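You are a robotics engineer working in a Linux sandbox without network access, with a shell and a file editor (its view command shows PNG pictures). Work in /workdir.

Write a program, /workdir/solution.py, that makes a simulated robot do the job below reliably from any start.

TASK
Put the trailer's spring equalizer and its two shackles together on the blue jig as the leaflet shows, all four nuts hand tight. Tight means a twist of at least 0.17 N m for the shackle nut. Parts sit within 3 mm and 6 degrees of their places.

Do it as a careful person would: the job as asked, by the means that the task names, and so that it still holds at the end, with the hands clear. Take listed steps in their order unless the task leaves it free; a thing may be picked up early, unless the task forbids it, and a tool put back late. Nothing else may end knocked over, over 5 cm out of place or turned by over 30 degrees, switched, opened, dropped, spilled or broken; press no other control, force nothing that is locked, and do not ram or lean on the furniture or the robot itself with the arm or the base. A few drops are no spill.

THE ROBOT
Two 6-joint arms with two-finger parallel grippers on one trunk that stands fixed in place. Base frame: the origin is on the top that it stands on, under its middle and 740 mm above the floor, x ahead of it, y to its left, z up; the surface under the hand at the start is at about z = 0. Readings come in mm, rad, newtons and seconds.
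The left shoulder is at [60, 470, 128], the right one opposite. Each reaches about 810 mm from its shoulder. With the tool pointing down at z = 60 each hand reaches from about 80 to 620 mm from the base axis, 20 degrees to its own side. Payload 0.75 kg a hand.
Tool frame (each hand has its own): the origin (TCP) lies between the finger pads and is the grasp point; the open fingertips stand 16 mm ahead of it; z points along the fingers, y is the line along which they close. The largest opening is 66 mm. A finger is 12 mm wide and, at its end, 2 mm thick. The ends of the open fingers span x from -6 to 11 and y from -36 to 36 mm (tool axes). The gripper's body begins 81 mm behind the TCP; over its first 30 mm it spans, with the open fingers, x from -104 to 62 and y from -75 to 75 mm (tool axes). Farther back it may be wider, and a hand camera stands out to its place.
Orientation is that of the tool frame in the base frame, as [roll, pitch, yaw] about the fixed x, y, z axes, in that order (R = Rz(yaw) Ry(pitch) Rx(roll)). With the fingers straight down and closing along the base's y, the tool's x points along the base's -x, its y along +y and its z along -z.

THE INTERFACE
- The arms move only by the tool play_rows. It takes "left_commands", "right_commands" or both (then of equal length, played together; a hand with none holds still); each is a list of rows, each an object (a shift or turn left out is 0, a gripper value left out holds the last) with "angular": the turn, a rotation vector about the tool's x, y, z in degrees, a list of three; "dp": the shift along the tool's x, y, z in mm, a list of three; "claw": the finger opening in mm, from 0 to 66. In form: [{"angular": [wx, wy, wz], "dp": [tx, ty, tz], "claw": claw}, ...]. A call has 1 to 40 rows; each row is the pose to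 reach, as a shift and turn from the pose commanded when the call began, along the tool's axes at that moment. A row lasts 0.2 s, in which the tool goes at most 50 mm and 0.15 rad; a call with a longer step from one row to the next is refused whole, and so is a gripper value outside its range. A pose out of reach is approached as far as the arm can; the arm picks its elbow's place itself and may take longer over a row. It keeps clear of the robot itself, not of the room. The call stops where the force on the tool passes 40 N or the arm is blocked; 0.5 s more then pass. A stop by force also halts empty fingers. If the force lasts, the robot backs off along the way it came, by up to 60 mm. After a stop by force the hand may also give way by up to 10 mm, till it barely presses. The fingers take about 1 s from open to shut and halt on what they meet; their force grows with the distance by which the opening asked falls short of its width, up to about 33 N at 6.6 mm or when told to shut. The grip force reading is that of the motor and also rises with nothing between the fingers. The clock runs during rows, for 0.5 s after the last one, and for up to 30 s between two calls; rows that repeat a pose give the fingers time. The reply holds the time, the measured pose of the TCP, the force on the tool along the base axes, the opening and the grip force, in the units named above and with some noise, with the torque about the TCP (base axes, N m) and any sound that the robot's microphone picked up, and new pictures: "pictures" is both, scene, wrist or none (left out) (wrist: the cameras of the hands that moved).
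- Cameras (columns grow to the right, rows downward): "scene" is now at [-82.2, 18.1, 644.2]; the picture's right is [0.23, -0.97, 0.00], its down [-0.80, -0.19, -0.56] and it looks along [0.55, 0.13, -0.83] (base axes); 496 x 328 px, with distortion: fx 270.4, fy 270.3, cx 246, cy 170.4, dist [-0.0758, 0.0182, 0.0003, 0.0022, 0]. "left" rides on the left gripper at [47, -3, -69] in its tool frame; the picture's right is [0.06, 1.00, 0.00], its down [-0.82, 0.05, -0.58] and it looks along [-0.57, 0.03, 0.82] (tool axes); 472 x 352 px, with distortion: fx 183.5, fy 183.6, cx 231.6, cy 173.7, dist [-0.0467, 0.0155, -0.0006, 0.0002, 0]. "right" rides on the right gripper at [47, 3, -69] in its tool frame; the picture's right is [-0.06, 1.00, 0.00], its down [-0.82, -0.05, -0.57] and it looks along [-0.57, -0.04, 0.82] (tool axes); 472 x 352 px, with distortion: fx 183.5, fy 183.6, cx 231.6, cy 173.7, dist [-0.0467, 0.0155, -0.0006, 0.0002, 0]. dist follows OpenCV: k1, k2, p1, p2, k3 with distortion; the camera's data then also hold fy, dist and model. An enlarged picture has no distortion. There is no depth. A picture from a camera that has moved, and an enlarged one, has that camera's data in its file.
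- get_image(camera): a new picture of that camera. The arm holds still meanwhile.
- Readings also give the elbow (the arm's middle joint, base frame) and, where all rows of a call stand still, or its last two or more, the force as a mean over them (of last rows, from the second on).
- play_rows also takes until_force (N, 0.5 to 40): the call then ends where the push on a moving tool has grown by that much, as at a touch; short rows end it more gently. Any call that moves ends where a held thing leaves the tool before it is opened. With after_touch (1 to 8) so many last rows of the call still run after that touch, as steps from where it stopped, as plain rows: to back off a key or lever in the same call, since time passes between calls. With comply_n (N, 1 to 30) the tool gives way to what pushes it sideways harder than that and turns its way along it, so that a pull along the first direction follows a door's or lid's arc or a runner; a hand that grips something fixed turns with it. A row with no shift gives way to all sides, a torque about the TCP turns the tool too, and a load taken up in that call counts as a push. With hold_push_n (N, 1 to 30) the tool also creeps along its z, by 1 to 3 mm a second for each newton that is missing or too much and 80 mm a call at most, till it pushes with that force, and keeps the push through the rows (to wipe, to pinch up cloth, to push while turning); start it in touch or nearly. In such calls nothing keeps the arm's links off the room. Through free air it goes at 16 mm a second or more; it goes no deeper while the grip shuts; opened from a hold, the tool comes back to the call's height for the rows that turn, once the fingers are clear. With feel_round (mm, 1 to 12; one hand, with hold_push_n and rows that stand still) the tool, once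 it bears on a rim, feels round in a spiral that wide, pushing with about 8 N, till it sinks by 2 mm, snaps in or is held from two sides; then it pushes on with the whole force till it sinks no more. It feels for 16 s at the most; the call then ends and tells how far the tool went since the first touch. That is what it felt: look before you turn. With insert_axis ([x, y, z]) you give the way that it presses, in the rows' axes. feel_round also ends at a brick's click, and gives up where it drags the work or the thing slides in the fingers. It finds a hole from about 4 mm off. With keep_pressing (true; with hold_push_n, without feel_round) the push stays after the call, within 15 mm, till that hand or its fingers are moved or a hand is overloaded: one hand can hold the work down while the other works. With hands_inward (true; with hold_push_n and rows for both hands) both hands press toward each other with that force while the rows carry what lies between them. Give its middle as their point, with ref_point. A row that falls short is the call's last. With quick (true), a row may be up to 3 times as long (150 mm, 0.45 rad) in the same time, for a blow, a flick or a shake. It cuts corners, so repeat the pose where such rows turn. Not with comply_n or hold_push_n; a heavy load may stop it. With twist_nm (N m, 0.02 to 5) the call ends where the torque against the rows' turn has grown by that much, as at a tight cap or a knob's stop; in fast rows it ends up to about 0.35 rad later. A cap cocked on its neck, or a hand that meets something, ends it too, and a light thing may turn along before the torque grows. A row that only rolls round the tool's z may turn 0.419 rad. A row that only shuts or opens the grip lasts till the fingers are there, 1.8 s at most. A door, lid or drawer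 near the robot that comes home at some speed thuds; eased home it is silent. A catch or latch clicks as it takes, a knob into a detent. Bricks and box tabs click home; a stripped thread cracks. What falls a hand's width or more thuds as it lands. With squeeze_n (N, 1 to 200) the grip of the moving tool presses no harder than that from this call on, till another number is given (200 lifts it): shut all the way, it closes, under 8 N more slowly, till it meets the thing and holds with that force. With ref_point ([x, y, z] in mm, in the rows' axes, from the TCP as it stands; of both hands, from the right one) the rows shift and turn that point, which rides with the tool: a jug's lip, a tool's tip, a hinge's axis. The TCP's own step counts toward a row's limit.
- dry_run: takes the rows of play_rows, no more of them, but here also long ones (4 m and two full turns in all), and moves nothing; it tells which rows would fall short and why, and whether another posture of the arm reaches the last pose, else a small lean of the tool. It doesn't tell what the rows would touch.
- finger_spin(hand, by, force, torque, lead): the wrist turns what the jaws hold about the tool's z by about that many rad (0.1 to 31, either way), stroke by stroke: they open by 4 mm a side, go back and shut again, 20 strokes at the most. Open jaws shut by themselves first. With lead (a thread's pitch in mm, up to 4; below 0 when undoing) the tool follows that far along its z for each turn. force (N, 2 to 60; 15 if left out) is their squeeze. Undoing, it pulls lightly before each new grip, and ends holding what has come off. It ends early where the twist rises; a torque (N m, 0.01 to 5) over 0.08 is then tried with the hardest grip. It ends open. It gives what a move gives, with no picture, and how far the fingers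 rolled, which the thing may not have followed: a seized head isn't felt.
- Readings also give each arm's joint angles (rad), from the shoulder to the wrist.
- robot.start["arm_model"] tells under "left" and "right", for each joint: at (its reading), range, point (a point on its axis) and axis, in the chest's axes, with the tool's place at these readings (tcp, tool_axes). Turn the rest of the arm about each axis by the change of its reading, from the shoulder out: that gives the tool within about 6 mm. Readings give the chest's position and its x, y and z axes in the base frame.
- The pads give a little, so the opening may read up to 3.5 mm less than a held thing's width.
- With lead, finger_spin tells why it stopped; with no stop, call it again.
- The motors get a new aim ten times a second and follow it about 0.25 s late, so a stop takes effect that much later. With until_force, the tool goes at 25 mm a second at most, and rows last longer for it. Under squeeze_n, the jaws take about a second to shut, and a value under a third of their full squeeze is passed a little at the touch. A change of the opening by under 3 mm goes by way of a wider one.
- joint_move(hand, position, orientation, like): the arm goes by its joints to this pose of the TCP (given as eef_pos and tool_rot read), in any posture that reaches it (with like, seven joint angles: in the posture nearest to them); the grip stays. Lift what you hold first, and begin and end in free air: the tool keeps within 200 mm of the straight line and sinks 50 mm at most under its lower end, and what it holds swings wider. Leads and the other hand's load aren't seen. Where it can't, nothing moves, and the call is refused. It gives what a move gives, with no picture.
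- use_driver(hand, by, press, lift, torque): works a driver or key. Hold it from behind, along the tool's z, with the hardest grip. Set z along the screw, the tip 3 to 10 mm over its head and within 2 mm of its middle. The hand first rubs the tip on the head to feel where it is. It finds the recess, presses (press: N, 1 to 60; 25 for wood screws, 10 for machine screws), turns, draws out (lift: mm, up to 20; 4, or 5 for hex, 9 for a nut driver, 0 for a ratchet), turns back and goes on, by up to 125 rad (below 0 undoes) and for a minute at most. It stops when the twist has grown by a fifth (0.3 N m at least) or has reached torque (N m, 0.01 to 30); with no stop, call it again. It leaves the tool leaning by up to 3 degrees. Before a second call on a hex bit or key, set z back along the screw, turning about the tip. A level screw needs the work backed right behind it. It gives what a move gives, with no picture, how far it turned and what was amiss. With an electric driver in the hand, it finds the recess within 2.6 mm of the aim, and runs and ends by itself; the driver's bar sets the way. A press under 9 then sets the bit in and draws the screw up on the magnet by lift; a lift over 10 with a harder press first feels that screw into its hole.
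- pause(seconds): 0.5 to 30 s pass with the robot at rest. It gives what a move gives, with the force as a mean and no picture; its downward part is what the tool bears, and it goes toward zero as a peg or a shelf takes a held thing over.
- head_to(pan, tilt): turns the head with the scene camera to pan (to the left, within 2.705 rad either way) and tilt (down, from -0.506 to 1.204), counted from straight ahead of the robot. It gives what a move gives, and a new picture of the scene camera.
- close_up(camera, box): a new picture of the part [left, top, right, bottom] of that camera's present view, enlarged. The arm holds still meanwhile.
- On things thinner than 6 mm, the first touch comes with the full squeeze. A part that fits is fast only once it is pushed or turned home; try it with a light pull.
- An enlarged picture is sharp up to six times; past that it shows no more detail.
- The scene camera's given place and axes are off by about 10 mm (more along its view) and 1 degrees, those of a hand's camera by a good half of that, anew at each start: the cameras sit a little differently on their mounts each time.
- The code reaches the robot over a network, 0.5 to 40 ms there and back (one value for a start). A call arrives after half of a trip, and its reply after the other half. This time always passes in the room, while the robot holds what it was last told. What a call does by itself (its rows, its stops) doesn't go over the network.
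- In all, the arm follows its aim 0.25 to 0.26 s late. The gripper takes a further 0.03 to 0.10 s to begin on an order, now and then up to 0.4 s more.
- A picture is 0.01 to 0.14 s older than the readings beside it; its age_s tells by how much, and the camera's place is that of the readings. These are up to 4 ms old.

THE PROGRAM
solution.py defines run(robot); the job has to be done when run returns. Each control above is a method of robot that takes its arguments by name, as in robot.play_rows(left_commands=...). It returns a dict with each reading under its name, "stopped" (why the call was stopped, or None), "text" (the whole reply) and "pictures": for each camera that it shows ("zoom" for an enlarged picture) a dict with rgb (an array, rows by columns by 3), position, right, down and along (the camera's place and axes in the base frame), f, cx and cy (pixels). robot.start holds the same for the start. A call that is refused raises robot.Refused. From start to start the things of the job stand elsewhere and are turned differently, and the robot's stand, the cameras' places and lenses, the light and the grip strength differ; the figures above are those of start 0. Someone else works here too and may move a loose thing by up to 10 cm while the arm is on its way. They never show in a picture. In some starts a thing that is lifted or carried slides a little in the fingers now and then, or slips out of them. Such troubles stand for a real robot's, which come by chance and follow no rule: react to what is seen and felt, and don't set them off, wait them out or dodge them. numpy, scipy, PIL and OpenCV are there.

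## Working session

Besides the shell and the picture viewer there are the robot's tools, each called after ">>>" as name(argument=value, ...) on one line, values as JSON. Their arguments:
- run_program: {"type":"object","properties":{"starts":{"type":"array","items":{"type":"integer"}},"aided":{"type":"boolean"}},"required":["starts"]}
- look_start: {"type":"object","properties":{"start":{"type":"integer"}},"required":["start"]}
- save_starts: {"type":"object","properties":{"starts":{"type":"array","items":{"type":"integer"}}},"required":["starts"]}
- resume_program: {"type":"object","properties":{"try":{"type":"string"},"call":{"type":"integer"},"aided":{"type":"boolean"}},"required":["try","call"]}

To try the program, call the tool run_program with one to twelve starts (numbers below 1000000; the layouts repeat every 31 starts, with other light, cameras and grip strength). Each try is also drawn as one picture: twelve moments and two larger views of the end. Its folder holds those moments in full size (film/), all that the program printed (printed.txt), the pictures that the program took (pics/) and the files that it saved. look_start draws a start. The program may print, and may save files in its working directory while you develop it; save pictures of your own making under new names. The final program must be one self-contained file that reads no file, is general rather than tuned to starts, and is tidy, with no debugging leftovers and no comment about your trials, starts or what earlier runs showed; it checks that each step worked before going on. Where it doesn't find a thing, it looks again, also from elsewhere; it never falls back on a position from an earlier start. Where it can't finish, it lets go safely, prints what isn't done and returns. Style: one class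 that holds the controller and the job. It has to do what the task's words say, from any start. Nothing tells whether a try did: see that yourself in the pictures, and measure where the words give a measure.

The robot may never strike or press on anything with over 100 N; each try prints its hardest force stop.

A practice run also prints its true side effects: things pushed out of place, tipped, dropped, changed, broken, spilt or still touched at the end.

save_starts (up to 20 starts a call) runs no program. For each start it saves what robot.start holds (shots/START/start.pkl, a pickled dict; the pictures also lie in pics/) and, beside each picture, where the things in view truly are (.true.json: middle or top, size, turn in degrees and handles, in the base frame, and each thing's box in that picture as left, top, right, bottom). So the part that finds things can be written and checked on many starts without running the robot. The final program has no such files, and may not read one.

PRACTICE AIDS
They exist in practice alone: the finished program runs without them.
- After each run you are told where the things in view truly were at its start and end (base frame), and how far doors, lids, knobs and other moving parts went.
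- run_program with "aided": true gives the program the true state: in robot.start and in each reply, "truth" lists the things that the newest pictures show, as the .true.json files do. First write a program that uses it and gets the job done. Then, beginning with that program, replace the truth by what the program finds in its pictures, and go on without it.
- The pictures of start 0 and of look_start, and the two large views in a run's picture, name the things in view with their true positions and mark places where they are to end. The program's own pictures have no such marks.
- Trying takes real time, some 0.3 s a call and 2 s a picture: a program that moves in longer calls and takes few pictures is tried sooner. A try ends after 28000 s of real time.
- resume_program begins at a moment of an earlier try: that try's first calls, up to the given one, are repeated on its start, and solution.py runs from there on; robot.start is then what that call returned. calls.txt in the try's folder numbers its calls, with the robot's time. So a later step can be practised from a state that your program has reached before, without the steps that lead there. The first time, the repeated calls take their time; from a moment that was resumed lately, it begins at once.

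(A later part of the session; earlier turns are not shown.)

```bash
cd /workdir && cat src/e_arm.py src/f_plan.py src/g_control.py src/h_see.py
```

```text
# ---------------------------------------------------------------- the arms

SHOULDERS = {"left": (60.0, 470.0, 128.2), "right": (60.0, -470.0, 128.2)}
JOINTS = [(2, (0, 0, 0)), (1, (0, 0, 0)), (1, (59.55, 0, 300)), (2, (0, 0, 300)), (1, (0, 0, 0)), (2, (0, 0, 199.8))]
LOWEST = np.array([-2.9, -1.6, 0.45, -2.0, 0.22, -2.95])
HIGHEST = np.array([2.9, 1.17, 2.85, 2.0, 2.1, 2.95])
PARKED = np.array([0, -0.28, 1.7, 0, 1.72, 0])
ROW_TIME, ROW_TURN = 0.2, 0.4
SHOULDER_STIFFNESS = 265e3  # N mm per rad
PLAY = np.array([3, 20, 8, 3, 3, 3]) / 1000  # how far friction lets each joint trail its aim
LEARNING = np.array([0.3, 0.7, 0.2, 0.45, 0.3, 0.45])
HEAD_POSES = [(0, 1.1), (0.6, 1.0), (-0.6, 1.0)]
CALIBRATION_LOOKS = [(0, 15, 0, 230), (60, 30, 25, 230), (120, 15, -10, 260), (20, 40, -30, 210), (-60, 25, -25, 290),
                     (-120, 25, 10, 220), (-30, 35, 30, 230), (0, 20, 0, 300), (90, 25, 0, 220), (-90, 25, 0, 250)]
MODEL_SPREAD = np.r_[0.02, 0.02, 0.02, 0.05, 0.05, 0.05, 20, 20, 1, 6, 6, 6, 0.015, 0.015, 0.015]


def tool_at(angles):
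    """Tool frames, seen from the shoulder, for any array of joint angles."""
    frame = np.eye(4)
    for angle, (axis, offset) in zip(np.moveaxis(np.asarray(angles, float), -1, 0), JOINTS):
        a, b = (axis + 1) % 3, (axis + 2) % 3
        link = np.tile(pose(None, offset), angle.shape + (1, 1))
        link[..., a, a] = link[..., b, b] = np.cos(angle)
        link[..., b, a], link[..., a, b] = np.sin(angle), -np.sin(angle)
        frame = frame @ link
    return frame


def angles_for(frames):
    """Joint angles, elbow up, for tool frames seen from the shoulder; the elbow is straight if they are too far."""
    upper, lower, hand = (norm(JOINTS[k][1]) for k in (2, 3, 5))
    crook = angle_between(JOINTS[2][1], Z)
    x, y, z = np.moveaxis(frames[..., :3, 3] - hand * frames[..., :3, 2], -1, 0)
    span = np.sqrt(x * x + y * y + z * z)
    lift = np.arccos(np.clip((upper ** 2 + span ** 2 - lower ** 2) / (2 * upper * span), -1, 1))
    bend = np.arccos(np.clip((span ** 2 - upper ** 2 - lower ** 2) / (2 * upper * lower), -1, 1))
    angles = np.zeros(span.shape + (6,))
    angles[..., :3] = np.stack([np.arctan2(y, x), np.arctan2(np.hypot(x, y), z) - lift - crook, bend + crook], -1)
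    rest = np.swapaxes(tool_at(angles)[..., :3, :3], -1, -2) @ frames[..., :3, :3]
    angles[..., 3] = np.arctan2(rest[..., 1, 2], rest[..., 0, 2])
    angles[..., 4] = np.arccos(np.clip(rest[..., 2, 2], -1, 1))
    angles[..., 5] = np.arctan2(rest[..., 2, 1], -rest[..., 2, 0])
    return angles


def within_limits(angles):
    return ((angles > LOWEST) & (angles < HIGHEST)).all(-1)


def set_model(arm, model):
    """Take over an arm's joint offsets, the shift of its shoulder and that of its camera."""
    arm.model, arm.offsets = model, model[:6]
    arm.base, arm.mount = shifted(arm.given_base, model[6:9]), nudged(arm.given_mount, model[9:])


def tool_of(arm, angles=None):
    """Where the tool truly is, in the jig's frame, at these motor angles."""
    return arm.base @ tool_at((arm.angles if angles is None else angles) + arm.offsets)


def motors_for(arm, frames):
    return angles_for(inv(arm.base) @ frames) - arm.offsets


def point_rates(arm, angles, points):
    """How points of the tool move with each joint: an array of points by axes by joints, in mm/rad."""
    moved = [apply(frame, points) for frame in tool_of(arm, angles + 1e-4 * np.r_[np.zeros((1, 6)), np.eye(6)])]
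    return np.moveaxis(np.array(moved[1:]) - moved[0], 0, -1) / 1e-4


def add_sighting(arm, view, found, angles):
    """Improve an arm's model by a sight of the jig or, with no angles, of its own fingers."""
    doubt = inv(found.information + np.diag([1e-4] * 3 + [1.0] * 3)) + np.diag([0.3 ** 2] * 3 + [0.003 ** 2] * 3)
    arm.sightings.append((angles, inv(view.frame) @ found.frame, np.linalg.cholesky(inv(doubt)).T))

    def misses(model):
        set_model(arm, model)
        return np.concatenate([model / MODEL_SPREAD] + [
            weight @ gap(np.eye(4), (np.eye(4) if motors is None else tool_of(arm, motors)) @ arm.mount @ seen)
            for motors, seen, weight in arm.sightings])

    set_model(arm, least_squares(misses, arm.model, x_scale=MODEL_SPREAD, loss="soft_l1", f_scale=2, max_nfev=8).x)


# ---------------------------------------------------------------- room to move

def clearance(obstacles, frames, balls):
    """For each frame, the room (up to 30 mm) between the obstacles and the balls that ride on it."""
    points = np.einsum("...ij,kj->...ki", frames[..., :3, :3], balls[:, :3]) + frames[..., None, :3, 3]
    radii = np.broadcast_to(balls[:, 3], points.shape[:-1])
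    room = np.full(radii.shape, 30.0)
    for form, frame in obstacles:
        local = apply(inv(frame), points)
        near = np.nonzero(np.maximum(form.low - local, local - form.high).max(-1) - radii < room)
        if len(near[0]):
            room[near] = np.minimum(room[near], shape_distance(form, local[near]) - radii[near])
    return room.min(-1)


def carried(balls, frame):
    return np.c_[apply(frame, balls[:, :3]), balls[:, 3]]


def between(start, end, step=12.0):
    """Joint angles on the way from start to end, about step (mm) apart at the hand."""
    count = int(norm((end - start) * [550, 550, 400, 220, 220, 110]) / step) + 1
    return np.linspace(start, end, count + 1)[1:]


def raised(arm, tool, height, radius=None):
    """The posture for a tool frame at no less than a height, as near to the shoulder as reach demands or radius asks."""
    frame = inv(arm.base) @ tool
    frame[2, 3] = max(frame[2, 3], height - arm.base[2, 3])
    outward = frame[:3, 3] * [1, 1, 0]
    pulls = np.arange(0, 200, 15) + (norm(outward) - radius if radius else 0)
    options = angles_for(np.array([shifted(frame, -pull * unit(outward)) for pull in pulls])) - arm.offsets
    return options[np.argmax(within_limits(options))]


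def route(arm, start, end, balls, obstacles):
    """Corners of a short way between two postures that keeps clear of the obstacles, and its least room."""
    ends = tool_of(arm, np.array([start, end]))
    at_ends = clearance(obstacles, ends, balls)
    best = None
    for height, radius in [(0, None)] + [(h, r) for h in (90, 130, 170, 210, 260, 320) for r in (None, 400, 300)]:
        corners = [start, raised(arm, ends[0], height), raised(arm, ends[1], height), end]
        if radius:
            corners.insert(2, raised(arm, tool_of(arm, (corners[1] + corners[2]) / 2), height, radius))
        frames = tool_of(arm, np.concatenate([between(a, b) for a, b in zip(corners, corners[1:])]))
        from_ends = norm(frames[:, None, :2, 3] - ends[:, :2, 3], axis=2)
        needed = np.minimum((at_ends - 3 + 0.25 * from_ends).min(1), 24)
        spare = (clearance(obstacles, frames, balls) - needed).min()
        if best is None or spare > best[1]:
            best = corners[1:], spare
        if spare >= 0:
            break
    return best


# ---------------------------------------------------------------- the controller and the job

class Assembler:
    def __init__(self, robot):
        self.robot = robot
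        self.base = np.eye(4)
        self.parts = []
        self.lenses = dict(robot.start["pictures"])
        self.arms = [Record(name=name, shoulder=pose(None, place), held=None, sightings=[], in_step=False,
                            parked=False, sag=np.array([0, 0.022, 0.007, 0, 0, 0])) for name, place in SHOULDERS.items()]
        self.take_readings(robot.start)
        for arm in self.arms:
            arm.aim = arm.angles.copy()
            arm.given_mount = inv(arm.shoulder @ tool_at(arm.angles)) @ camera_frame(self.lenses[arm.name])

    # ------------------------------------------------------------ moving

    def take_readings(self, reply):
        for arm in self.arms:
            rotation = Rotation.from_euler("xyz", reply[arm.name + "_tool_rot"]).as_matrix()
            arm.angles = angles_for(inv(arm.shoulder) @ pose(rotation, reply[arm.name + "_eef_pos"]))
            arm.width = reply[arm.name + "_width"]
            arm.force, arm.torque = (np.array(reply[f"{arm.name}_ft_{key}"]) for key in ("force", "torque"))
        return reply

    def play(self, arm, aims, claw=None, **options):
        """Send the motors through these aims, one a row. True if a twist that was asked for ended it."""
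        for first in range(0, len(aims), 40):
            steps = inv(tool_at(arm.aim)) @ tool_at(aims[first:first + 40])
            rows = [{"dp": step[:3, 3].tolist(), "angular": (turn_vector(step) / DEG).tolist()} for step in steps]
            if claw is not None:
                rows[0]["claw"] = float(min(claw, WIDE_OPEN))
            reply = self.take_readings(self.robot.play_rows(**{arm.name + "_commands": rows}, **options))
            stopped = reply["stopped"] or ("out of reach" if "out of reach" in reply["text"] else None)
            if stopped:
                arm.aim, arm.in_step = arm.angles.copy(), False
                if "torque grew" in stopped:
                    return True
                raise RuntimeError(f"the {arm.name} arm did not get there ({stopped})")
            arm.aim = np.array(aims[first:first + 40][-1])
        return False

    def get_in_step(self, arm):
        """Rows count from the last command, which is unknown at first and after a stop: set it anew."""
        if not arm.in_step:
            aim = arm.angles - arm.sag
            frame = arm.shoulder @ tool_at(aim)
            self.take_readings(self.robot.joint_move(
                hand=arm.name, position=frame[:3, 3].tolist(),
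                orientation=Rotation.from_matrix(frame[:3, :3]).as_euler("xyz").tolist()))
            arm.aim, arm.in_step = aim, True

    def glide(self, arm, corners, speed=100.0, claw=None, free=True):
        """Move through postures at about speed (mm/s), each motor leading by its play. Free moves teach the sag."""
        aims, here, ways = [], arm.angles, np.zeros(6)
        for corner in corners:
            waist, shoulder, elbow, forearm, wrist, roll = corner - here
            swing = np.hypot(abs(waist) + abs(forearm) + abs(roll), abs(shoulder + elbow) + abs(wrist))
            count = max(len(between(here, corner, speed * ROW_TIME / 1.4)), int(1.4 * swing / ROW_TURN) + 1)
            ways = np.where(abs(corner - here) > 0.0015, np.sign(corner - here), ways)
            shares = np.arange(1, count + 1) / count
            shares -= 0.4 * np.sin(2 * np.pi * shares) / (2 * np.pi)
            aims += list(here + np.outer(shares, corner - here) - arm.sag + ways * PLAY)
            here = corner
        self.play(arm, aims + [aims[-1], here - arm.sag], claw, quick=True)
        moved = abs(np.r_[ways[0], max(ways[1], -0.4), ways[2:]])
        arm.sag = np.clip(arm.sag + free * LEARNING * moved * (arm.angles - here), -0.06, 0.08)

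    def settle(self, arm, goal, points, hover, tolerance=0.8, tries=5):
        """Work the joints through their friction till points of the tool hover over their places in the goal frame.

        They hover so that lowering the shoulder, which disturbs no other joint, brings them home.
        Returns the sideways miss that is left.
        """
        target = motors_for(arm, goal)
        rates = point_rates(arm, target, points)
        rise = rates[:, 2].mean(0)
        sideways = (rates[:, :2] - rates[:, :2, 1:2] * rise / rise[1]).reshape(-1, 6)
        wrist = np.r_[sideways[:, 3:], 12 * np.eye(3)]
        for attempt in range(tries + 1):
            off = arm.angles - target
            miss = norm((sideways @ off).reshape(-1, 2), axis=1).max()
            if attempt == tries or (miss < tolerance and rise @ off > 0 and abs(np.delete(off, 1)).max() < 0.02):
                return miss
            wanted = np.where(abs(off) > [0.003, np.inf, 0.008, 0, 0, 0], 0, off)
            wanted[3:] = np.linalg.lstsq(wrist, np.r_[-sideways[:, :3] @ wanted[:3], 0, 0, 0], rcond=None)[0]
            if rise @ wanted < hover / 2:
                wanted[1] += (hover + 3 - rise @ wanted) / rise[1]
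            self.glide(arm, [target + wanted], 40)

    def lower(self, arm, depth, push=5.0, enough=0.8):
        """Lower the tool by the shoulder alone till it is nearly that much deeper or presses with about push (N)."""
        floor = tool_of(arm)[2, 3] - depth
        lever = -point_rates(arm, arm.angles, [PINCH])[0, 2, 1]
        strain = push * lever / SHOULDER_STIFFNESS
        for extra in (0, 0.4, 1.0):
            left = (tool_of(arm)[2, 3] - floor) / lever
            if left * lever < enough:
                break
            end = arm.aim.copy()
            end[1] = max(end[1], arm.angles[1] - arm.sag[1] + PLAY[1] + min(left + extra * strain, max(left, strain)))
            self.play(arm, np.linspace(arm.aim, end, 2 + int((end - arm.aim)[1] * lever / 5))[1:])

    def straight(self, arm, goal, speed=60.0, claw=None, free=True):
        """Move the tool to a frame along a straight line."""
        start = tool_of(arm)
        step = gap(start, goal)
        count = int(norm(step[:3]) / (speed * ROW_TIME)) + 1
        frames = np.array([nudged(start, step * share) for share in np.arange(1, count + 1) / count])
        self.glide(arm, np.clip(motors_for(arm, frames), LOWEST - 0.04, HIGHEST + 0.04), 400, claw, free)

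    def grip(self, arm, claw, **options):
        """Open or shut the fingers while the arm relaxes where it is."""
        self.play(arm, [arm.angles - arm.sag], claw, **options)
        if claw == 0 or abs(arm.width - claw) > 2:
            self.play(arm, [arm.aim], claw)

    def obstacles(self, without=None):
        fixed = [(form, np.eye(4)) for form in (GROUND, JIG, PEGS, RESTS, LEAFLET)] + [(ROBOT, self.base)]
        return fixed + [(part.kind.shape, part.frame) for part in self.parts if part is not without]

    @staticmethod
    def moving_balls(arm, width):
        balls = hand_balls(round(width))
        return np.r_[balls, carried(arm.held.kind.balls, arm.in_hand)] if arm.held else balls

    def travel(self, arm, end, claw=None):
        """Go to a posture round whatever stands in the way, with the other arm parked."""
        for other in self.arms:
            if other is not arm:
                self.park(other)
        corners, _ = route(arm, arm.angles, end, self.moving_balls(arm, max(arm.width, claw or 0)),
                           self.obstacles(arm.held))
        arm.parked = False
        self.glide(arm, corners, arm.held.kind.speed if arm.held else 340, claw)
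        self.get_in_step(arm)

    def park(self, arm):
        if not arm.parked:
            arm.parked = True
            self.travel(arm, PARKED)
            arm.parked = True

    def withdraw(self):
        """Swing the arms, which start above the work, out of the head camera's sight."""
        for arm in self.arms:
            self.glide(arm, [np.r_[arm.angles[0], PARKED[1:5], arm.angles[5]], PARKED], 260, WIDE_OPEN, free=False)
            self.get_in_step(arm)
            arm.parked = True

    # ------------------------------------------------------------ looking

    def enlarge(self, camera, directions):
        """An enlarged picture that takes in these directions (camera axes) as far as the camera sees them."""
        lens = self.lenses[camera]
        size = np.array(np.shape(lens["rgb"])[1::-1])
        flat = directions[:, :2] / np.maximum(directions[:, 2:], 1e-3)
        pixels = np.clip(lens["f"] * flat + [lens["cx"], lens["cy"]], 0, size)
        half = size * np.clip((np.ptp(pixels, axis=0) / size).max(), 1 / 6, 1) / 2
        middle = np.clip((pixels.min(0) + pixels.max(0)) / 2, half, size - half)
        box = np.round(np.r_[middle - half, middle + half]).astype(int).tolist()
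        return make_view(self.robot.close_up(camera=camera, box=box)["pictures"]["zoom"])

    def look(self, arm, points, margin=8.0):
        """A hand camera's view of points, set in the jig's frame."""
        points = (np.reshape(points, (-1, 1, 3)) + margin * np.r_[np.eye(3), -np.eye(3)]).reshape(-1, 3)
        view = self.enlarge(arm.name, apply(inv(tool_of(arm) @ arm.mount), points))
        arm.angles = angles_for(inv(arm.shoulder) @ view.frame @ inv(arm.given_mount))
        view.tool = tool_of(arm)
        view.frame, view.screens = view.tool @ arm.mount, [(fingers(round(arm.width)), view.tool, 1.0)]
        return view

    def find_jig(self):
        """Find the jig with the head camera; from then on, everything is reckoned in the jig's frame."""
        for pan, tilt in HEAD_POSES:
            self.take_readings(self.robot.head_to(pan=pan, tilt=tilt))
            wide = self.enlarge("scene", np.array([[-0.9, -0.55, 1], [0.9, 0.5, 1]]))
            for place, yaw in blue_plates(wide):
                corners = apply(pose(turn(Z * yaw), place), box_corners(JIG) * 1.3)
                views = [self.enlarge("scene", apply(inv(wide.frame), corners)), wide]
                found = search(views, [(JIG, np.eye(4)), (BOARD, np.eye(4))],
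                               [pose(turn(Z * (yaw + twist)), place) for twist in (0, -0.05, 0.05)],
                               (15, 15, 15, 0.03, 0.03, 0.05), 25, 10)
                if found.score > 0.4:
                    self.head = inv(found.frame)
                    self.base = inv(pose(turn(Z * heading(found.frame[:, 0])), found.frame[:3, 3] * [1, 1, 0]))
                    for arm in self.arms:
                        arm.given_base = self.base @ arm.shoulder
                        set_model(arm, np.zeros(15))
                    return
        raise RuntimeError("the jig is not in sight")

    def sight_fingers(self, arm):
        view = self.look(arm, apply(tool_of(arm), [(4, -36, 12), (4, 36, 12)]), 14)
        view.frame, view.screens = arm.mount, []
        guesses = [pose(turn(Z * twist), arm.mount[:3, 2] * depth) for depth in (0, -5, 5, -10, 10, -15, 15)
                   for twist in (-0.015, 0.015)]
        found = search([view], [(fingers(round(arm.width)), np.eye(4))], guesses, (8, 8, 8, 0.02, 0.02, 0.03), 16, 2)
        if found.score > 0.5:
            add_sighting(arm, view, found, None)
        return found.score > 0.5

    def calibrate(self, arm):
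        """Learn where an arm's tool and camera truly are, from sights of its fingers and of the jig."""
        facing = heading(-arm.base[:3, 3])
        seen, seen_fingers = 0, False
        for twist, lean, aside, height in CALIBRATION_LOOKS:
            rotation = turn(Z * (facing + aside * DEG)) @ turn(-Y * lean * DEG) @ turn(Z * twist * DEG) @ turn(Y * np.pi)
            along = rotation @ unit([-0.15, 0, 1])
            frame = pose(rotation, along * height / along[2] - rotation @ arm.mount[:3, 3])
            self.travel(arm, raised(arm, frame, 140), 50)
            view = self.look(arm, box_corners(JIG), 15)
            seen_fingers = seen_fingers or self.sight_fingers(arm)
            view.frame = view.tool @ arm.mount
            rough = seen < 3
            guesses = [pose(turn(Z * a), Z * z) for z in (0, -10, 10) for a in (0, -0.05, 0.05, -0.1, 0.1)]
            found = search([view], [(JIG, np.eye(4))], guesses, (15, 15, 15, 0.08, 0.08, 0.08),
                           35 if rough else 15, 9 if rough else 5, enough=0.62)
            if found.score > 0.5:
                add_sighting(arm, view, found, motors_for(arm, view.tool))
                seen += 1
            if seen >= 6 and seen_fingers:
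                return
        raise RuntimeError(f"the {arm.name} hand's camera does not find the jig")
```

```bash
cd /workdir && cat src/i_handle.py src/j_nuts.py
```

```text
    # ------------------------------------------------------------ choosing grips

    def effort(self, arm, part, tools, lift, opening):
        """How awkward it is to come down from lift (mm) to each of some tool frames; endless if impossible."""
        low, high = motors_for(arm, tools), motors_for(arm, pose(None, Z * lift) @ tools)
        possible = within_limits(low) & within_limits(high) & (tools[:, 2, 2] < -0.55)
        costs = np.full(len(tools), np.inf)
        if possible.any():
            room = clearance(self.obstacles(part), tools[possible], hand_balls(round(opening)))
            costs[possible] = np.where(room > 2, 12 / np.maximum(room, 2), np.inf)
        roll = abs(low[:, 5])
        return (costs + 4 * np.maximum(0, 0.9 - high[:, 2]) + 3 * np.maximum(0, 0.5 - low[:, 4])
                + 0.15 * roll + 3 * np.maximum(0, roll - 2.4) + 40 * tools[:, 2, 1] ** 2)

    def landing(self, arm, part, seat, grip_frame, width):
        """The easiest frame in which a part that is held like this comes to a seat, and the effort."""
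        across = np.cross(unit((seat.frame[:3, 3] - arm.base[:3, 3]) * [1, 1, 0]), Z)
        drop = part.kind.drop * seat.final
        for lean in np.arange(0, 6.5, 1.5) if part.kind is NUT and seat.final else [0]:
            goals = nudged(seat.frame, np.r_[0, 0, 0, across * lean * DEG]) @ part.kind.symmetries
            costs = self.effort(arm, part, pose(None, Z * drop) @ goals @ grip_frame, seat.entry - drop + 12, width + 10)
            if np.isfinite(costs).any():
                break
        return goals[costs.argmin()], costs.min() + lean

    def takings(self, part, frame):
        """For each hand and grip that can take the part from a frame: the easiest of the part's likenesses."""
        starts, options = frame @ part.kind.symmetries, []
        for arm, grip in product(self.arms, part.kind.grips):
            costs = self.effort(arm, part, starts @ grip.frame, 45, grip.opening)
            if np.isfinite(costs).any():
                options.append(Record(part=part, arm=arm, grip=grip, start=starts[costs.argmin()],
                                      cost=costs.min() + grip.cost))
        return sorted(options, key=lambda option: option.cost)

    def plan(self, takings, seat):
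        """The easiest way to bring a part to a seat with one of these takings; its cost is endless if there is none."""
        best = Record(cost=np.inf)
        for taking in takings:
            if taking.cost < best.cost and (taking.grip.final or not seat.final):
                cost = taking.cost + self.landing(taking.arm, taking.part, seat, taking.grip.frame, taking.grip.width)[1]
                if cost < best.cost:
                    best = Record(**{**vars(taking), "cost": cost, "seat": seat})
        return best

    def free_spots(self, part, seat):
        """Frames in which a part can stand level and free, those on its way to the seat and near both arms first."""
        sort = part.kind
        yaws = np.arange(0, 360 if sort is EQUALIZER else 180 if len(sort.feet) > 1 else 1, 30)
        frames = np.array([pose(turn(Z * yaw * DEG), (x, y, 0)) for yaw in yaws
                           for x in range(-330, 100, 20) for y in range(-400, 401, 25)])
        soles = (sort.feet[:, None] + 20 * np.c_[circle(8), np.zeros(8)]).reshape(-1, 3)
        levels = level(np.einsum("nij,kj->nki", frames[:, :3, :3], soles) + frames[:, None, :3, 3])
        frames[:, 2, 3] = levels[:, 0] - sort.shape.low[2]
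        frames = frames[(np.ptp(levels, axis=1) == 0) & (levels[:, 0] <= BOARD_TOP)]
        room, spots = clearance(self.obstacles(part)[1:], frames, sort.balls), frames[:, :3, 3]
        reach = np.max([norm(spots - arm.base[:3, 3], axis=1) for arm in self.arms], axis=0)
        detour = norm(spots - part.frame[:3, 3], axis=1) + norm(spots - seat.frame[:3, 3], axis=1)
        cramped = np.maximum(0, 190 - norm(spots - self.base[:3, 3], axis=1))
        ranks = np.where(room > 14, 0.3 * detour + np.maximum(reach, 540) - 6 * room + cramped, np.inf)
        while np.isfinite(ranks).any():
            frame = frames[ranks.argmin()]
            yield frame
            ranks[(norm(spots - frame[:3, 3], axis=1) < 55) & (frames[:, :3, 0] @ frame[:3, 0] > 0.99)] = np.inf

    def plan_stopover(self, takings, seat):
        """The easiest way to stand a part upright where a hand can take it on to the seat."""
        part, best = takings[0].part, Record(cost=np.inf)
        helps_anyway = abs(part.frame[2, 2]) < 0.99 or takings[0].arm.held is part
        for count, frame in enumerate(self.free_spots(part, seat)):
            plan = self.plan(takings, Record(frame=frame, entry=10, final=False))
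            if plan.cost < best.cost:
                plan.cost += min(self.plan(self.takings(part, frame), seat).cost, 40 if helps_anyway else np.inf)
                best = min(best, plan, key=lambda option: option.cost)
            if best.cost < count + 2:
                break
        return best

    def choose(self, seats, takings):
        """The next move, given the takings of each part: straight to the hardest of the seats, else to a stopover."""
        takings = sorted(filter(None, takings), key=lambda options: options[0].cost)
        direct = [min([self.plan(options, seat) for options in takings or [[]]], key=lambda plan: plan.cost) for seat in seats]
        easy = [plan for plan in direct if plan.cost < 9]
        if easy:
            return max(easy, key=lambda plan: plan.cost)
        best = min(direct, key=lambda plan: plan.cost)
        for options in takings:
            stopover = self.plan_stopover(options, getattr(best, "seat", seats[0]))
            if stopover.cost < best.cost:
                return stopover
        if np.isinf(best.cost):
            raise RuntimeError(f"no {seats[0].kind.name} can be brought to the jig")
        return best

    # ------------------------------------------------------------ taking

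    def screens(self, part):
        """The parts that may hide some of this one."""
        return [(other.kind.shape, other.frame, 0.5) for other in self.parts
                if other is not part and norm(other.frame[:3, 3] - part.frame[:3, 3]) < 170]

    def measure(self, view, part, spread, leeway, reach=2.0, guesses=(np.eye(4),)):
        """Fit a part that is not in a hand to a view, near where it is believed to be (spread in the jig's axes)."""
        anchor = pose(None, part.frame[:3, 3])
        local = seen_from(Record(**{**vars(view), "screens": view.screens + self.screens(part)}), anchor)
        found = search([local], [(part.kind.shape, pose(part.frame))], guesses, spread, leeway, reach)
        found.frame = anchor @ found.frame @ pose(part.frame)
        return found

    def measure_held(self, arm):
        """See how the part sits in the fingers."""
        part = arm.held
        part.frame = tool_of(arm) @ arm.in_hand
        view = self.look(arm, apply(part.frame, box_corners(part.kind.shape)), 6)
        view.screens += self.screens(part)
        pinch = pose(None, PINCH)
        guesses = [pose(turn(Y * a)) for a in (0, -0.15, 0.15, -0.3, 0.3)]
        found = search([seen_from(view, view.tool @ pinch)], [(part.kind.shape, inv(pinch) @ arm.in_hand)], guesses,
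                       (3, 0.5, 3, 0.04, 0.12, 0.03), 5, 2, enough=0.65)
        if found.score > 0.4:
            arm.in_hand = pinch @ found.frame @ inv(pinch) @ arm.in_hand
        part.frame = view.tool @ arm.in_hand
        return found.score > 0.4

    def clear_above(self, arm, tool, width):
        """The posture for a tool frame, raised till the hand has room there."""
        heights = tool[2, 3] + np.arange(0, 120, 10)
        postures = np.array([raised(arm, tool, height) for height in heights])
        room = clearance(self.obstacles(arm.held), tool_of(arm, postures), self.moving_balls(arm, width))
        return postures[np.argmax(np.minimum(room, 14))]

    def pick(self, plan):
        arm, part, way = plan.arm, plan.part, plan.grip
        part.frame = plan.start
        corners = apply(part.frame, box_corners(part.kind.shape))
        tool = part.frame @ way.frame
        above = corners[:, 2].max() - apply(tool, PINCH)[2] + 12
        aside = tool @ pose(None, -15 * X)
        back = (apply(tool, PINCH)[2] + above + 20 - apply(aside, PINCH)[2]) / tool[2, 2]
        self.travel(arm, self.clear_above(arm, aside @ pose(None, back * Z), WIDE_OPEN), WIDE_OPEN)
        found = self.measure(self.look(arm, corners, 12), part, (8, 8, 4, 0.02, 0.02, 0.1), 12, 3)
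        if found.score < 0.4:
            raise RuntimeError(f"a {part.kind.name} is not where it was")
        part.frame = found.frame
        tool = part.frame @ way.frame
        self.glide(arm, motors_for(arm, np.array([shifted(tool, Z * (above + h)) for h in (18, 0)])), 130, way.opening)
        snug = way.opening - way.width < 15
        self.settle(arm, shifted(tool, Z * (above - 6)), [PINCH], 5, 0.8 if snug else 3.0)
        self.straight(arm, shifted(tool, Z * 3.5))
        self.settle(arm, tool, [PINCH], 2, 1.0, 0 if snug else 3)
        self.lower(arm, tool_of(arm)[2, 3] - tool[2, 3], 3)
        self.grip(arm, 0)
        if abs(arm.width - way.width + 1) > 3:
            raise RuntimeError(f"the fingers missed a {part.kind.name}")
        arm.held, arm.in_hand = part, inv(way.frame)
        arm.sag[1] += part.kind.droop
        self.glide(arm, [raised(arm, tool_of(arm), tool[2, 3] + 40)], 70)
        self.measure_held(arm)

    # ------------------------------------------------------------ putting

    def approach(self, arm, goal, tolerance, hover=6.0):
        """Bring the held part over a frame, so that the shoulder alone can lower it there."""
        tool, feet = goal @ inv(arm.in_hand), apply(arm.in_hand, arm.held.kind.feet)
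        target = motors_for(arm, tool)
        lift = np.eye(6)[1] / point_rates(arm, target, feet)[:, 2, 1].mean()
        height = self.heights_over(arm, goal).min()
        if height > 15:
            self.glide(arm, [target + lift * (hover + 14), target + lift * (hover + 1)], 70)
        else:
            self.glide(arm, [arm.angles + lift * max(0, hover + 4 - height), target + lift * hover], 40)
        return self.settle(arm, tool, feet, hover, tolerance)

    @staticmethod
    def heights_over(arm, goal):
        """How far each foot of the held part is over its place in a frame."""
        feet = arm.held.kind.feet
        return (apply(tool_of(arm) @ arm.in_hand, feet) - apply(goal, feet))[:, 2]

    def slip_over(self, arm, rim, tolerance, scatter):
        """Lower the held part past a rim that it meets in this frame; where it lands on top, try beside that."""
        for offset in scatter * np.r_[np.zeros((2, 2)), circle(4), 1.7 * circle(4, np.pi / 4)]:
            self.approach(arm, shifted(rim, np.r_[offset, 0]), tolerance)
            self.lower(arm, self.heights_over(arm, rim).mean() + 7, enough=3)
            self.measure_held(arm)
            if self.heights_over(arm, rim).max() < -2.5:
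                return
        raise RuntimeError(f"a {arm.held.kind.name} does not go on")

    def release(self, arm, frame):
        """Let go of the held part, which is then in this frame, and lift the fingers over everything near."""
        part = arm.held
        arm.sag[1] -= part.kind.droop / 2
        self.grip(arm, arm.width + (9 if part.kind is EQUALIZER else 12))
        arm.sag[1] -= part.kind.droop / 2
        arm.held, part.frame = None, frame
        top = max(apply(place, box_corners(form))[:, 2].max() for form, place, _ in self.screens(part) + [(part.kind.shape, frame, 0)])
        self.straight(arm, shifted(tool_of(arm), Z * (top + 18 - apply(tool_of(arm), PINCH)[2])), free=False)

    def sight_seat(self, arm, goal, entry):
        """Carry the held part over its seat and see where that is: the shift that the goal needs."""
        part = arm.held
        tool = shifted(goal, Z * (entry + 28)) @ inv(arm.in_hand)
        self.travel(arm, self.clear_above(arm, shifted(tool, -25 * unit(tool[:3, 0] * [1, 1, 0])), arm.width))
        self.measure_held(arm)
        feet = apply(goal, part.kind.feet)
        view = self.look(arm, np.r_[feet, feet + Z * entry], 40)
        view.screens += [(p.kind.shape, p.frame, 1.0) for p in self.parts if p.seat or p is part]
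        found = search([view], [(JIG, np.eye(4))], [np.eye(4)], (3, 3, 3, 0.005, 0.005, 0.005), 4, 2)
        correction = found.frame
        links = [p for p in self.parts if p.kind is LINK and p.seat and abs(p.frame[1, 3] - goal[1, 3]) < 10]
        for link in links:
            view = self.look(arm, feet + Z * entry, 22)
            found = self.measure(view, link, (2, 2, 0.7, 0.004, 0.004, 0.03), 3, 1.5)
            if found.score > 0.4:
                link.frame = found.frame
            correction = link.frame @ inv(link.seat.frame)
        return correction

    def put_down(self, arm, stopover):
        goal, _ = self.landing(arm, arm.held, stopover, inv(arm.in_hand), arm.width)
        self.travel(arm, self.clear_above(arm, shifted(goal, Z * 30) @ inv(arm.in_hand), arm.width))
        self.measure_held(arm)
        self.approach(arm, goal, 3.0, 4.0)
        self.lower(arm, self.heights_over(arm, goal).mean() + 3, 3, 2)
        self.release(arm, goal)

    def put_on(self, arm, seat):
        part = arm.held
        aimed, _ = self.landing(arm, part, seat, inv(arm.in_hand), arm.width)
        goal = self.sight_seat(arm, aimed, seat.entry) @ aimed
        self.slip_over(arm, shifted(goal, Z * seat.entry), 2.0 if part.kind is EQUALIZER else 0.8, 1.5)
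        if part.kind is EQUALIZER:
            self.straight(arm, shifted(goal, Z * 54) @ inv(arm.in_hand), 30)
            self.slip_over(arm, shifted(goal, Z * 44), 0.7, 1.0)
        self.straight(arm, shifted(goal, Z * part.kind.drop) @ inv(arm.in_hand), 40, free=False)
        self.release(arm, goal @ inv(aimed) @ seat.frame)
        tool = tool_of(arm)
        self.glide(arm, [raised(arm, shifted(tool, -20 * unit(tool[:3, 0] * [1, 1, 0])), 0)], claw=WIDE_OPEN)
        found = self.measure(self.look(arm, apply(part.frame, box_corners(part.kind.shape))), part,
                             (2, 2, 2, 0.02, 0.02, 0.03), 3)
        part.frame = found.frame

    # ------------------------------------------------------------ tightening

    def roll(self, arm, angle, **options):
        """Turn the wrist alone, clockwise as seen from above."""
        rows = int(abs(angle) / ROW_TURN) + 1
        return self.play(arm, np.linspace(arm.aim, arm.aim + angle * np.eye(6)[5], rows + 1)[1:], quick=True, **options)

    def regrip(self, arm, goal):
        """Let go of the nut on its bolt, wind the wrist back by whole flats and take hold again, clear of the washer."""
        nut, width, tool = arm.held, arm.held_width, tool_of(arm)
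        flats = int((arm.angles[5] - LOWEST[5]) / (np.pi / 3))
        rotation = align(tool[:3, 2], -np.sign(goal[2, 2]) * goal[:3, 2]) @ tool[:3, :3] @ turn(-Z * flats * np.pi / 3)
        middle = np.r_[(nut.frame[:2, 3] + goal[:2, 3]) / 2, max(nut.frame[2, 3], goal[2, 3])]
        tool = pose(rotation, middle - rotation @ NUT_IN_HAND)
        self.grip(arm, width + 12)
        for speed in (700, 40, 40, 40, 40):
            self.glide(arm, [motors_for(arm, tool)], speed)
            miss = apply(inv(tool_of(arm)), middle) - NUT_IN_HAND
            if (abs(miss) < [1.8, 3, 2.5]).all():
                break
        self.grip(arm, 0)
        arm.in_hand = pose(turn(Y * np.pi), NUT_IN_HAND + miss * [1, 0, 1])
        if abs(arm.width - width) > 1.3:
            raise RuntimeError("the fingers did not get the flats of a nut")

    def twist(self, arm, idle):
        """Turn on in small steps. True once the nut holds the tightening twist, beyond what the idle wrist shows."""
        self.play(arm, [arm.angles - arm.sag])
        twists = [0.0]
        while arm.angles[5] < HIGHEST[5] and (len(twists) < 8 or np.mean(twists[-4:]) > 0.05):
            self.roll(arm, 0.05)
            if abs(arm.width - arm.held_width) > 2:
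                raise RuntimeError("the fingers slipped on a nut")
            twists.append(arm.torque[2] - idle)
            if np.mean(twists[-2:]) > TIGHT_TWIST:
                return True
        return False

    def tighten(self, arm, goal):
        """Run the held nut down its bolt in strokes of the wrist and twist it tight."""
        nut, idle = arm.held, [0.05]
        for _ in range(16):
            if nut.frame[2, 3] - goal[2, 3] > 7.5:
                self.lower(arm, 1.5, 3, enough=1.4)
            resists = self.roll(arm, HIGHEST[5] - 0.1 - arm.angles[5], twist_nm=0.15)
            if abs(arm.width - arm.held_width) > 2:
                raise RuntimeError("the fingers slipped on a nut")
            if not resists:
                idle.append(arm.torque[2])
            holds = resists and self.twist(arm, np.median(idle))
            self.measure_held(arm)
            if holds and nut.frame[2, 3] - goal[2, 3] < 2.5:
                return
            if holds:
                self.roll(arm, LOWEST[5] - arm.angles[5])
            else:
                self.regrip(arm, goal)
        raise RuntimeError("a nut does not run down its bolt")
```

```bash
cd /workdir && cat build.py exp/devhooks.py exp/t2.py exp/surv.py exp/pano.py exp/masks.py; ls exp runs
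```

```text
import sys,glob,base64,zlib,dis,builtins,re
src=''.join(open(f).read() for f in sorted(glob.glob('/workdir/src/*.py')))
if len(sys.argv)>1:
    src+=open('/workdir/exp/devhooks.py').read()
    if len(sys.argv)>2: src+='BLOB=%r\n'%base64.b64encode(zlib.compress(open(sys.argv[2],'rb').read()))
    src+=open(sys.argv[1]).read()
code=compile(src,'solution.py','exec')
def walk(c):
    yield c
    for k in c.co_consts:
        if hasattr(k,'co_code'): yield from walk(k)
defined={i.argval for i in dis.get_instructions(code) if i.opname in('STORE_NAME','STORE_GLOBAL')}|set(dir(builtins))
used={i.argval for c in walk(code) for i in dis.get_instructions(c) if i.opname in('LOAD_GLOBAL',)}
if used-defined: print('UNDEFINED',used-defined)
attrs=set(re.findall(r'self\.(\w+)\(',src))-set(re.findall(r'    def (\w+)',src))
if attrs: print('NO METHOD',attrs)
open('/workdir/solution.py','w').write(src)


# ---------------- dev hooks
import pickle, time, os, traceback, base64, zlib
np.set_printoptions(precision=1, suppress=True, linewidth=200, sign=' ', floatmode='fixed')
LOG=open('log.txt','w'); STATE=Record(t=0,n=0,calls=0,last=None,views=[],depth=0)
def log(*a,show=False):
    line='%4d %6.1f '%(STATE.calls,STATE.t)+' '*STATE.depth+' '.join(('%.2f'%x if isinstance(x,float) else str(x)) for x in a); LOG.write(line+'\n'); LOG.flush()
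    if show: print(line)
def g6(a,b): return gap(a,b)*[1,1,1,57.3,57.3,57.3]
_search=search
def search(views,members,guesses,*a,**k):
    t=time.process_time(); r=_search(views,members,guesses,*a,**k)
    if getattr(STATE,'quiet',False): return r
    import sys; who=sys._getframe(1).f_code.co_name+'<'+sys._getframe(2).f_code.co_name
    v=views[0]; im=(255*(np.clip(v.rgb[...,::-1],0,255)/255)**.75).astype(np.uint8).copy()
    for form,local in members:
        for u,w in outline(v,form,r.frame@local,v.screens)[1]: im[int(round(w)),int(round(u))]=(0,0,255)
    cv2.putText(im,'%d %s %.2f'%(STATE.n,who,r.score),(3,14),0,.5,(255,0,255),1); os.makedirs('fit',exist_ok=True); cv2.imwrite('fit/%03d.png'%STATE.n,im)
    log('fit#%d'%STATE.n,who,r.score,r.count,g6(guesses[0],r.frame),'cpu',time.process_time()-t); STATE.n+=1
    return r
class Spy:
    def __init__(s,r): s.r=r; s.start=r.start; s.Refused=r.Refused; s.replies=[]
    def __getattr__(s,n):
        def f(**k):
            r=getattr(s.r,n)(**k); STATE.calls+=1; STATE.t=r.get('time',STATE.t); STATE.last=r
            s.replies.append((n,k,{a:b for a,b in r.items() if a!='pictures'}))
            extra=[l for l in r['text'].split('\n') if not l.startswith(('time','left_','right_','chest','head','left joints','right joints'))]
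            if n!='close_up' and (extra or r.get('stopped')): log('  !',n,r.get('stopped'),extra)
            return r
        return f
def trace(cls,*names):
    for n in names:
        def w(self,*a,_f=getattr(cls,n),_n=n,**k):
            c=STATE.calls; STATE.depth+=1
            try: r=_f(self,*a,**k)
            finally: STATE.depth-=1
            arm=a[0] if a and hasattr(a[0],'sag') else None
            log(_n,'calls',STATE.calls-c,'->',r if isinstance(r,(float,bool,str,np.bool_)) else '',*((arm.name[0],apply(tool_of(arm),PINCH),'w',arm.width,'F',arm.force,'sag',(arm.sag*1000).round().astype(int)) if arm else ()))
            return r
        setattr(cls,n,w)
KIND={'link':LINK,'bushing':BUSHING,'equalizer':EQUALIZER,'strap':STRAP,'washer':WASHER,'nut':NUT}
def truth_origin(things): return np.array(max([t['centre'] for t in things if 'strap' in t['name']],key=lambda c:c[1]))*[1,1,0]+[-55,175,0]
def truth_parts(things):
    J=truth_origin(things); out=[]
    for t in things:
        k=KIND[t['name'].split()[-1]]; R=turn(Z*(t['yaw']+(90 if k is not NUT else 0))*DEG)
        out.append(Record(kind=k,seat=None,tilt=t['tilt'],frame=pose(R,np.array(t['centre'])-J)@pose(None,{'link':[0,0,-41.5],'equalizer':[-20,0,0]}.get(k.name,[0,0,0]))))
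    return out
def dump_state(a,name):
    seats_=getattr(a,'seats',[])
    P=[{**vars(p),'kind':p.kind.name,'seat':next((i for i,s in enumerate(seats_) if s is p.seat),None)} for p in a.parts]
    A=[{**vars(r),'held':next((i for i,p in enumerate(a.parts) if p is r.held),None)} for r in a.arms]
    os.makedirs('state',exist_ok=True)
    pickle.dump(dict(parts=P,arms=A,base=a.base,head=a.head,lenses={k:{**v,'rgb':np.zeros(v['rgb'].shape,np.uint8)} for k,v in a.lenses.items()}),open(f'state/{STATE.calls}.pkl','wb')); log('STATE',name)
def load_state(cls,robot,blob):
    d=pickle.loads(zlib.decompress(base64.b64decode(blob))); robot.start={**robot.pause(seconds=.5),'pictures':d['lenses']}; a=cls(robot); a.base=d['base']; a.head=d['head']
    if not hasattr(a,'seats'): a.seats=seats()
    a.parts=[Record(**{**p,'kind':KIND[p['kind']],'seat':None if p['seat'] is None else a.seats[p['seat']]}) for p in d['parts']]
    for arm,r in zip(a.arms,d['arms']): vars(arm).update({**r,'held':None if r['held'] is None else a.parts[r['held']]})
    a.take_readings(robot.start); return a
trace(Assembler,'settle','lower','straight','travel','grip','calibrate','release','slip_over')
def run(robot):
    robot=Spy(robot); a=load_state(Assembler,robot,BLOB); J=np.array([405,15,0]); a.arms[0].sag[1]=a.arms[1].sag[1]=.023
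    try:
        while True:
            free=[s for s in a.seats if not any(p.seat is s for p in a.parts)]; free=[s for s in free if s.kind is free[0].kind]
            dump_state(a,free[0].kind.name); t=time.process_time()
            plan=a.choose(free,[a.takings(p,p.frame) for p in a.parts if p.kind is free[0].kind and not p.seat]); part=plan.part; seat=plan.seat
            log('PLAN',part.kind.name,plan.arm.name,part.frame[:3,3],seat.frame[:3,3],'tilt',angle_between(plan.grip.frame[:3,2],-Z)/DEG,plan.cost,'cpu',time.process_time()-t)
            a.pick(plan); dump_state(a,'held')
            if not seat.final: a.put_down(plan.arm,seat); continue
            if part.kind is NUT: break
            a.put_on(plan.arm,seat); part.seat=seat
            tr=[t for t in STATE.last['truth'] if part.kind.name in t['name']]; t=min(tr,key=lambda t:norm(t['centre']-J-seat.frame[:3,3])) if tr else None
            log('DONE',part.kind.name,g6(seat.frame,part.frame),t and (t['centre']-J,t['yaw'],t['tilt']),show=True)
        arm=plan.arm; aimed,_=a.landing(arm,part,seat,inv(arm.in_hand),arm.width)
        goals=aimed@NUT.symmetries[:6]; q=motors_for(arm,goals@inv(arm.in_hand)); aimed=goals[np.argmin(np.where(within_limits(q),q[:,5],9))]
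        goal=a.sight_seat(arm,aimed,seat.entry)@aimed; rim=shifted(goal,Z*seat.entry)
        a.approach(arm,rim,0.6); dump_state(a,'over'); log('inhand',arm.in_hand[:3,3],arm.in_hand[:3,2]/DEG,goal[:3,3],show=True)
        def rep(n):
            a.measure_held(arm); tr=min([t for t in STATE.last['truth'] if 'nut' in t['name']],key=lambda t:norm(t['centre']-J-seat.frame[:3,3]))
            log(n,a.heights_over(arm,goal),'roll',arm.angles[5],'lag',(arm.aim-arm.angles)*1000,'M',arm.torque[2],'w',arm.width,tr['centre']-J,tr['tilt'],show=True)
        a.lower(arm,a.heights_over(arm,rim).mean()+5,4); rep('landed')
        for k in range(3):
            end=arm.aim.copy(); end[5]+=(2.9-end[5])/(3-k); a.play(arm,np.linspace(arm.aim,end,7)[1:],quick=True); rep('spun')
        dump_state(a,'end')
    except Exception: log(traceback.format_exc()[-400:],show=True)
    pickle.dump(robot.replies,open('replies.pkl','wb'))
from pano import *
for s in map(int,sys.argv[1:]):
    a,v,r=load(s); t0=time.time(); v.screens=[(JIG_TOP,np.eye(4),.5),(LEAFLET,np.eye(4),0),(ROBOT,a.base,0)]
    F=find_parts(v,KINDS,(TABLE,a.base)); out=[]; T=list(r.T); E=[]
    for p in F:
        m=apply(p.frame,p.kind.shape.middle); t=min([t for t in T if t['kind'] is p.kind],key=lambda t:norm(t['at']-m),default=None)
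        tilt=np.arccos(abs(p.frame[2,2]).clip(0,1))/DEG
        if p.kind is NUT and p.merit>1.05 and tilt<3 and (t is None or norm(t['at']-m)>15): E.append((0,p.merit)); continue
        if t is None or norm(t['at']-m)>15: out.append('FALSE %s %.2f %.2f %s'%(p.kind.name,p.merit,p.score,(m+r.J).astype(int))); continue
        T=[x for x in T if x is not t]; tt=min(t['tilt'],180-t['tilt']); E.append((norm(m-t['at']),p.merit))
        if norm(m-t['at'])>4 or abs(tilt-tt)>6 or p.merit<.9: out.append('%s %.2f %.2f %s tilt %d/%d'%(p.kind.name,p.merit,p.score,(m-t['at']).round().astype(int),tilt,tt))
    print(s,'%.0fs'%(time.time()-t0),len(E),np.median(E,0),'; '.join(out),['MISS %s %s'%(t['kind'].name,t['centre']) for t in T])
    cv2.imwrite(f'pics/p{s}.png',draw(v,[(p.kind.shape,p.frame) for p in F],1,[],1.3))
from dev import *
KIND={'link':LINK,'bushing':BUSHING,'equalizer':EQUALIZER,'strap':STRAP,'washer':WASHER,'nut':NUT}
STARTS=(0,1,3,4,5,6,8,13,14,15)
class Fake:
    def __init__(s,n):
        s.P,T,L=pickle.load(open(f'runs/021_start{n}/data.pkl','rb')); s.start=pickle.load(open(f'shots/{n}/start.pkl','rb')); s.queue=s.P[:2]+[s.P[0]]+s.P[-12:]; s.T=[]
        for t in T:
            if not any(norm(np.array(t['centre'])-o['centre'])<3 for o in s.T): s.T.append(t)
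        s.J=np.array(max([t['centre'] for t in s.T if 'strap' in t['name']],key=lambda c:c[1]))*[1,1,0]+[-55,175,0]
        for t in s.T: t['at']=t['centre']-s.J; t['kind']=KIND[t['name'].split()[-1]]
    def head_to(s,**k): return s.start
    def close_up(s,**k): return {'pictures':{'zoom':s.queue.pop(0)}}
def load(n):
    r=Fake(n); a=Assembler(r); a.find_jig(); v=make_view(stitch(r.queue)); v.frame=a.head@v.frame
    return a,v,r
if __name__=='__main__':
  im=np.full((500,1100,3),255,np.uint8); col=dict(link=(255,0,0),strap=(255,200,0),bushing=(0,0,255),washer=(0,200,200),nut=(0,160,0),equalizer=(0,0,0),board=(150,180,220),mat=(170,220,170),plate=(255,0,255))
  for s in STARTS:
    a,v,r=load(s); L=np.log(v.rgb+8)
    def grid(x0,x1,y0,y1,z): return project(v,np.array([(x,y,z) for x in np.linspace(x0,x1,6) for y in np.linspace(y0,y1,14)]))
    ref=np.median(sample(L,grid(-185,125,-390,390,9)[None])[0],0); out=[('board',c) for c in sample(L,np.r_[grid(-185,125,-390,-120,9),grid(-185,125,120,390,9)][None])[0][::3]]+[('mat',c) for c in sample(L,grid(-280,-210,-250,250,0)[None])[0][::4]]+[('plate',c) for c in sample(L,grid(-40,30,-40,40,19)[None])[0][::20]]
    for t in r.T:
        k=t['kind']
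        if t['tilt']>3: continue
        fr=pose(turn(Z*(t['yaw']+(90 if k is not NUT else 0))*DEG),t['at'])@pose(None,{'link':[0,0,-41.5],'equalizer':[-20,0,0]}.get(k.name,[0,0,0]))
        fr,_=slide(v,k.shape,fr,6); px=project(v,apply(fr,box_corners(k.shape))); g=np.array(list(product(*np.linspace(px.min(0),px.max(0),16).T)))
        m=hidden(k.shape,apply(inv(fr),v.frame[:3,3]),apply(inv(fr),on_level(v,g,-5)),-.7); out.append((k.name,np.median(sample(L,g[m][None])[0],0)))
    for n,c in out:
        R,G,B=c-ref; sz=1 if n in('board','mat','plate') else 3
        cv2.circle(im,(int(300+(R-G)*350),int(250-(G-B)*220)),sz,col[n],1); cv2.circle(im,(int(950+(R+G+B)/3*220),int(250-(G-B)*220)),sz,col[n],1)
    print(s,len(r.T),np.exp(ref).round()-8,end='; ')
  for y in (-1,-.5,0,.5,1): cv2.putText(im,str(y),(0,int(254-y*220)),0,.4,(0,0,0))
  for x in (-.5,0,.5): cv2.putText(im,str(x),(int(295+x*350),495),0,.4,(0,0,0))
  for x in (-1.5,-1,-.5,0,.5): cv2.putText(im,str(x),(int(945+x*220),495),0,.4,(0,0,0))
  cv2.imwrite('pics/a.png',im)
from pano import *
fs=[]
for s,c in ((8,(361,436,12)),(13,(352,342,51)),(13,(494,245,31)),(0,(560,256,10)),(1,(555,-277,2)),(8,(148,-26,6))):
    a,v,r=load(s); M=colour_masks(v); u,w=project(v,np.array(c)-r.J).astype(int); w=max(w,110); sl=np.s_[w-110:w+110,max(u-110,0):max(u-110,0)+220]
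    im=cv2.imread(f'pics/p{s}.png')[sl]; m=(np.dstack([M['steel'],M['yellow'],M['black']])*255).astype(np.uint8)[sl]; fs.append(np.r_[im,m])
cv2.imwrite('pics/a.png',np.concatenate(fs,1))
exp:
aims.py
base.py
calls.py
ctl.py
ctl2.py
ctl3.py
devhooks.py
fing.py
fing2.py
fingers.pkl
fric.py
jig1.py
jig2.py
jigobs.pkl
kin1.py
masks.py
pano.py
parts.py
parts2.py
plans.py
play.py
r15.py
surv.py
t1.py
t2.py
t3.py
t4.py
t5.py
v1.py
v2.py

runs:
002_start1
003_start0
004_start1
004_start5
004_start7
004_start8
005_start11
005_start2
005_start5
006_start5
007_start5
008_start0
009_start0
010_start7
011_start4
011_start7
012_start7
013_start7
014_start7
015_start7
016_start7
017_start7
018_start7
019_start7
020_start7
021_start0
021_start1
021_start13
021_start14
021_start15
021_start3
021_start4
021_start5
021_start6
021_start8
```

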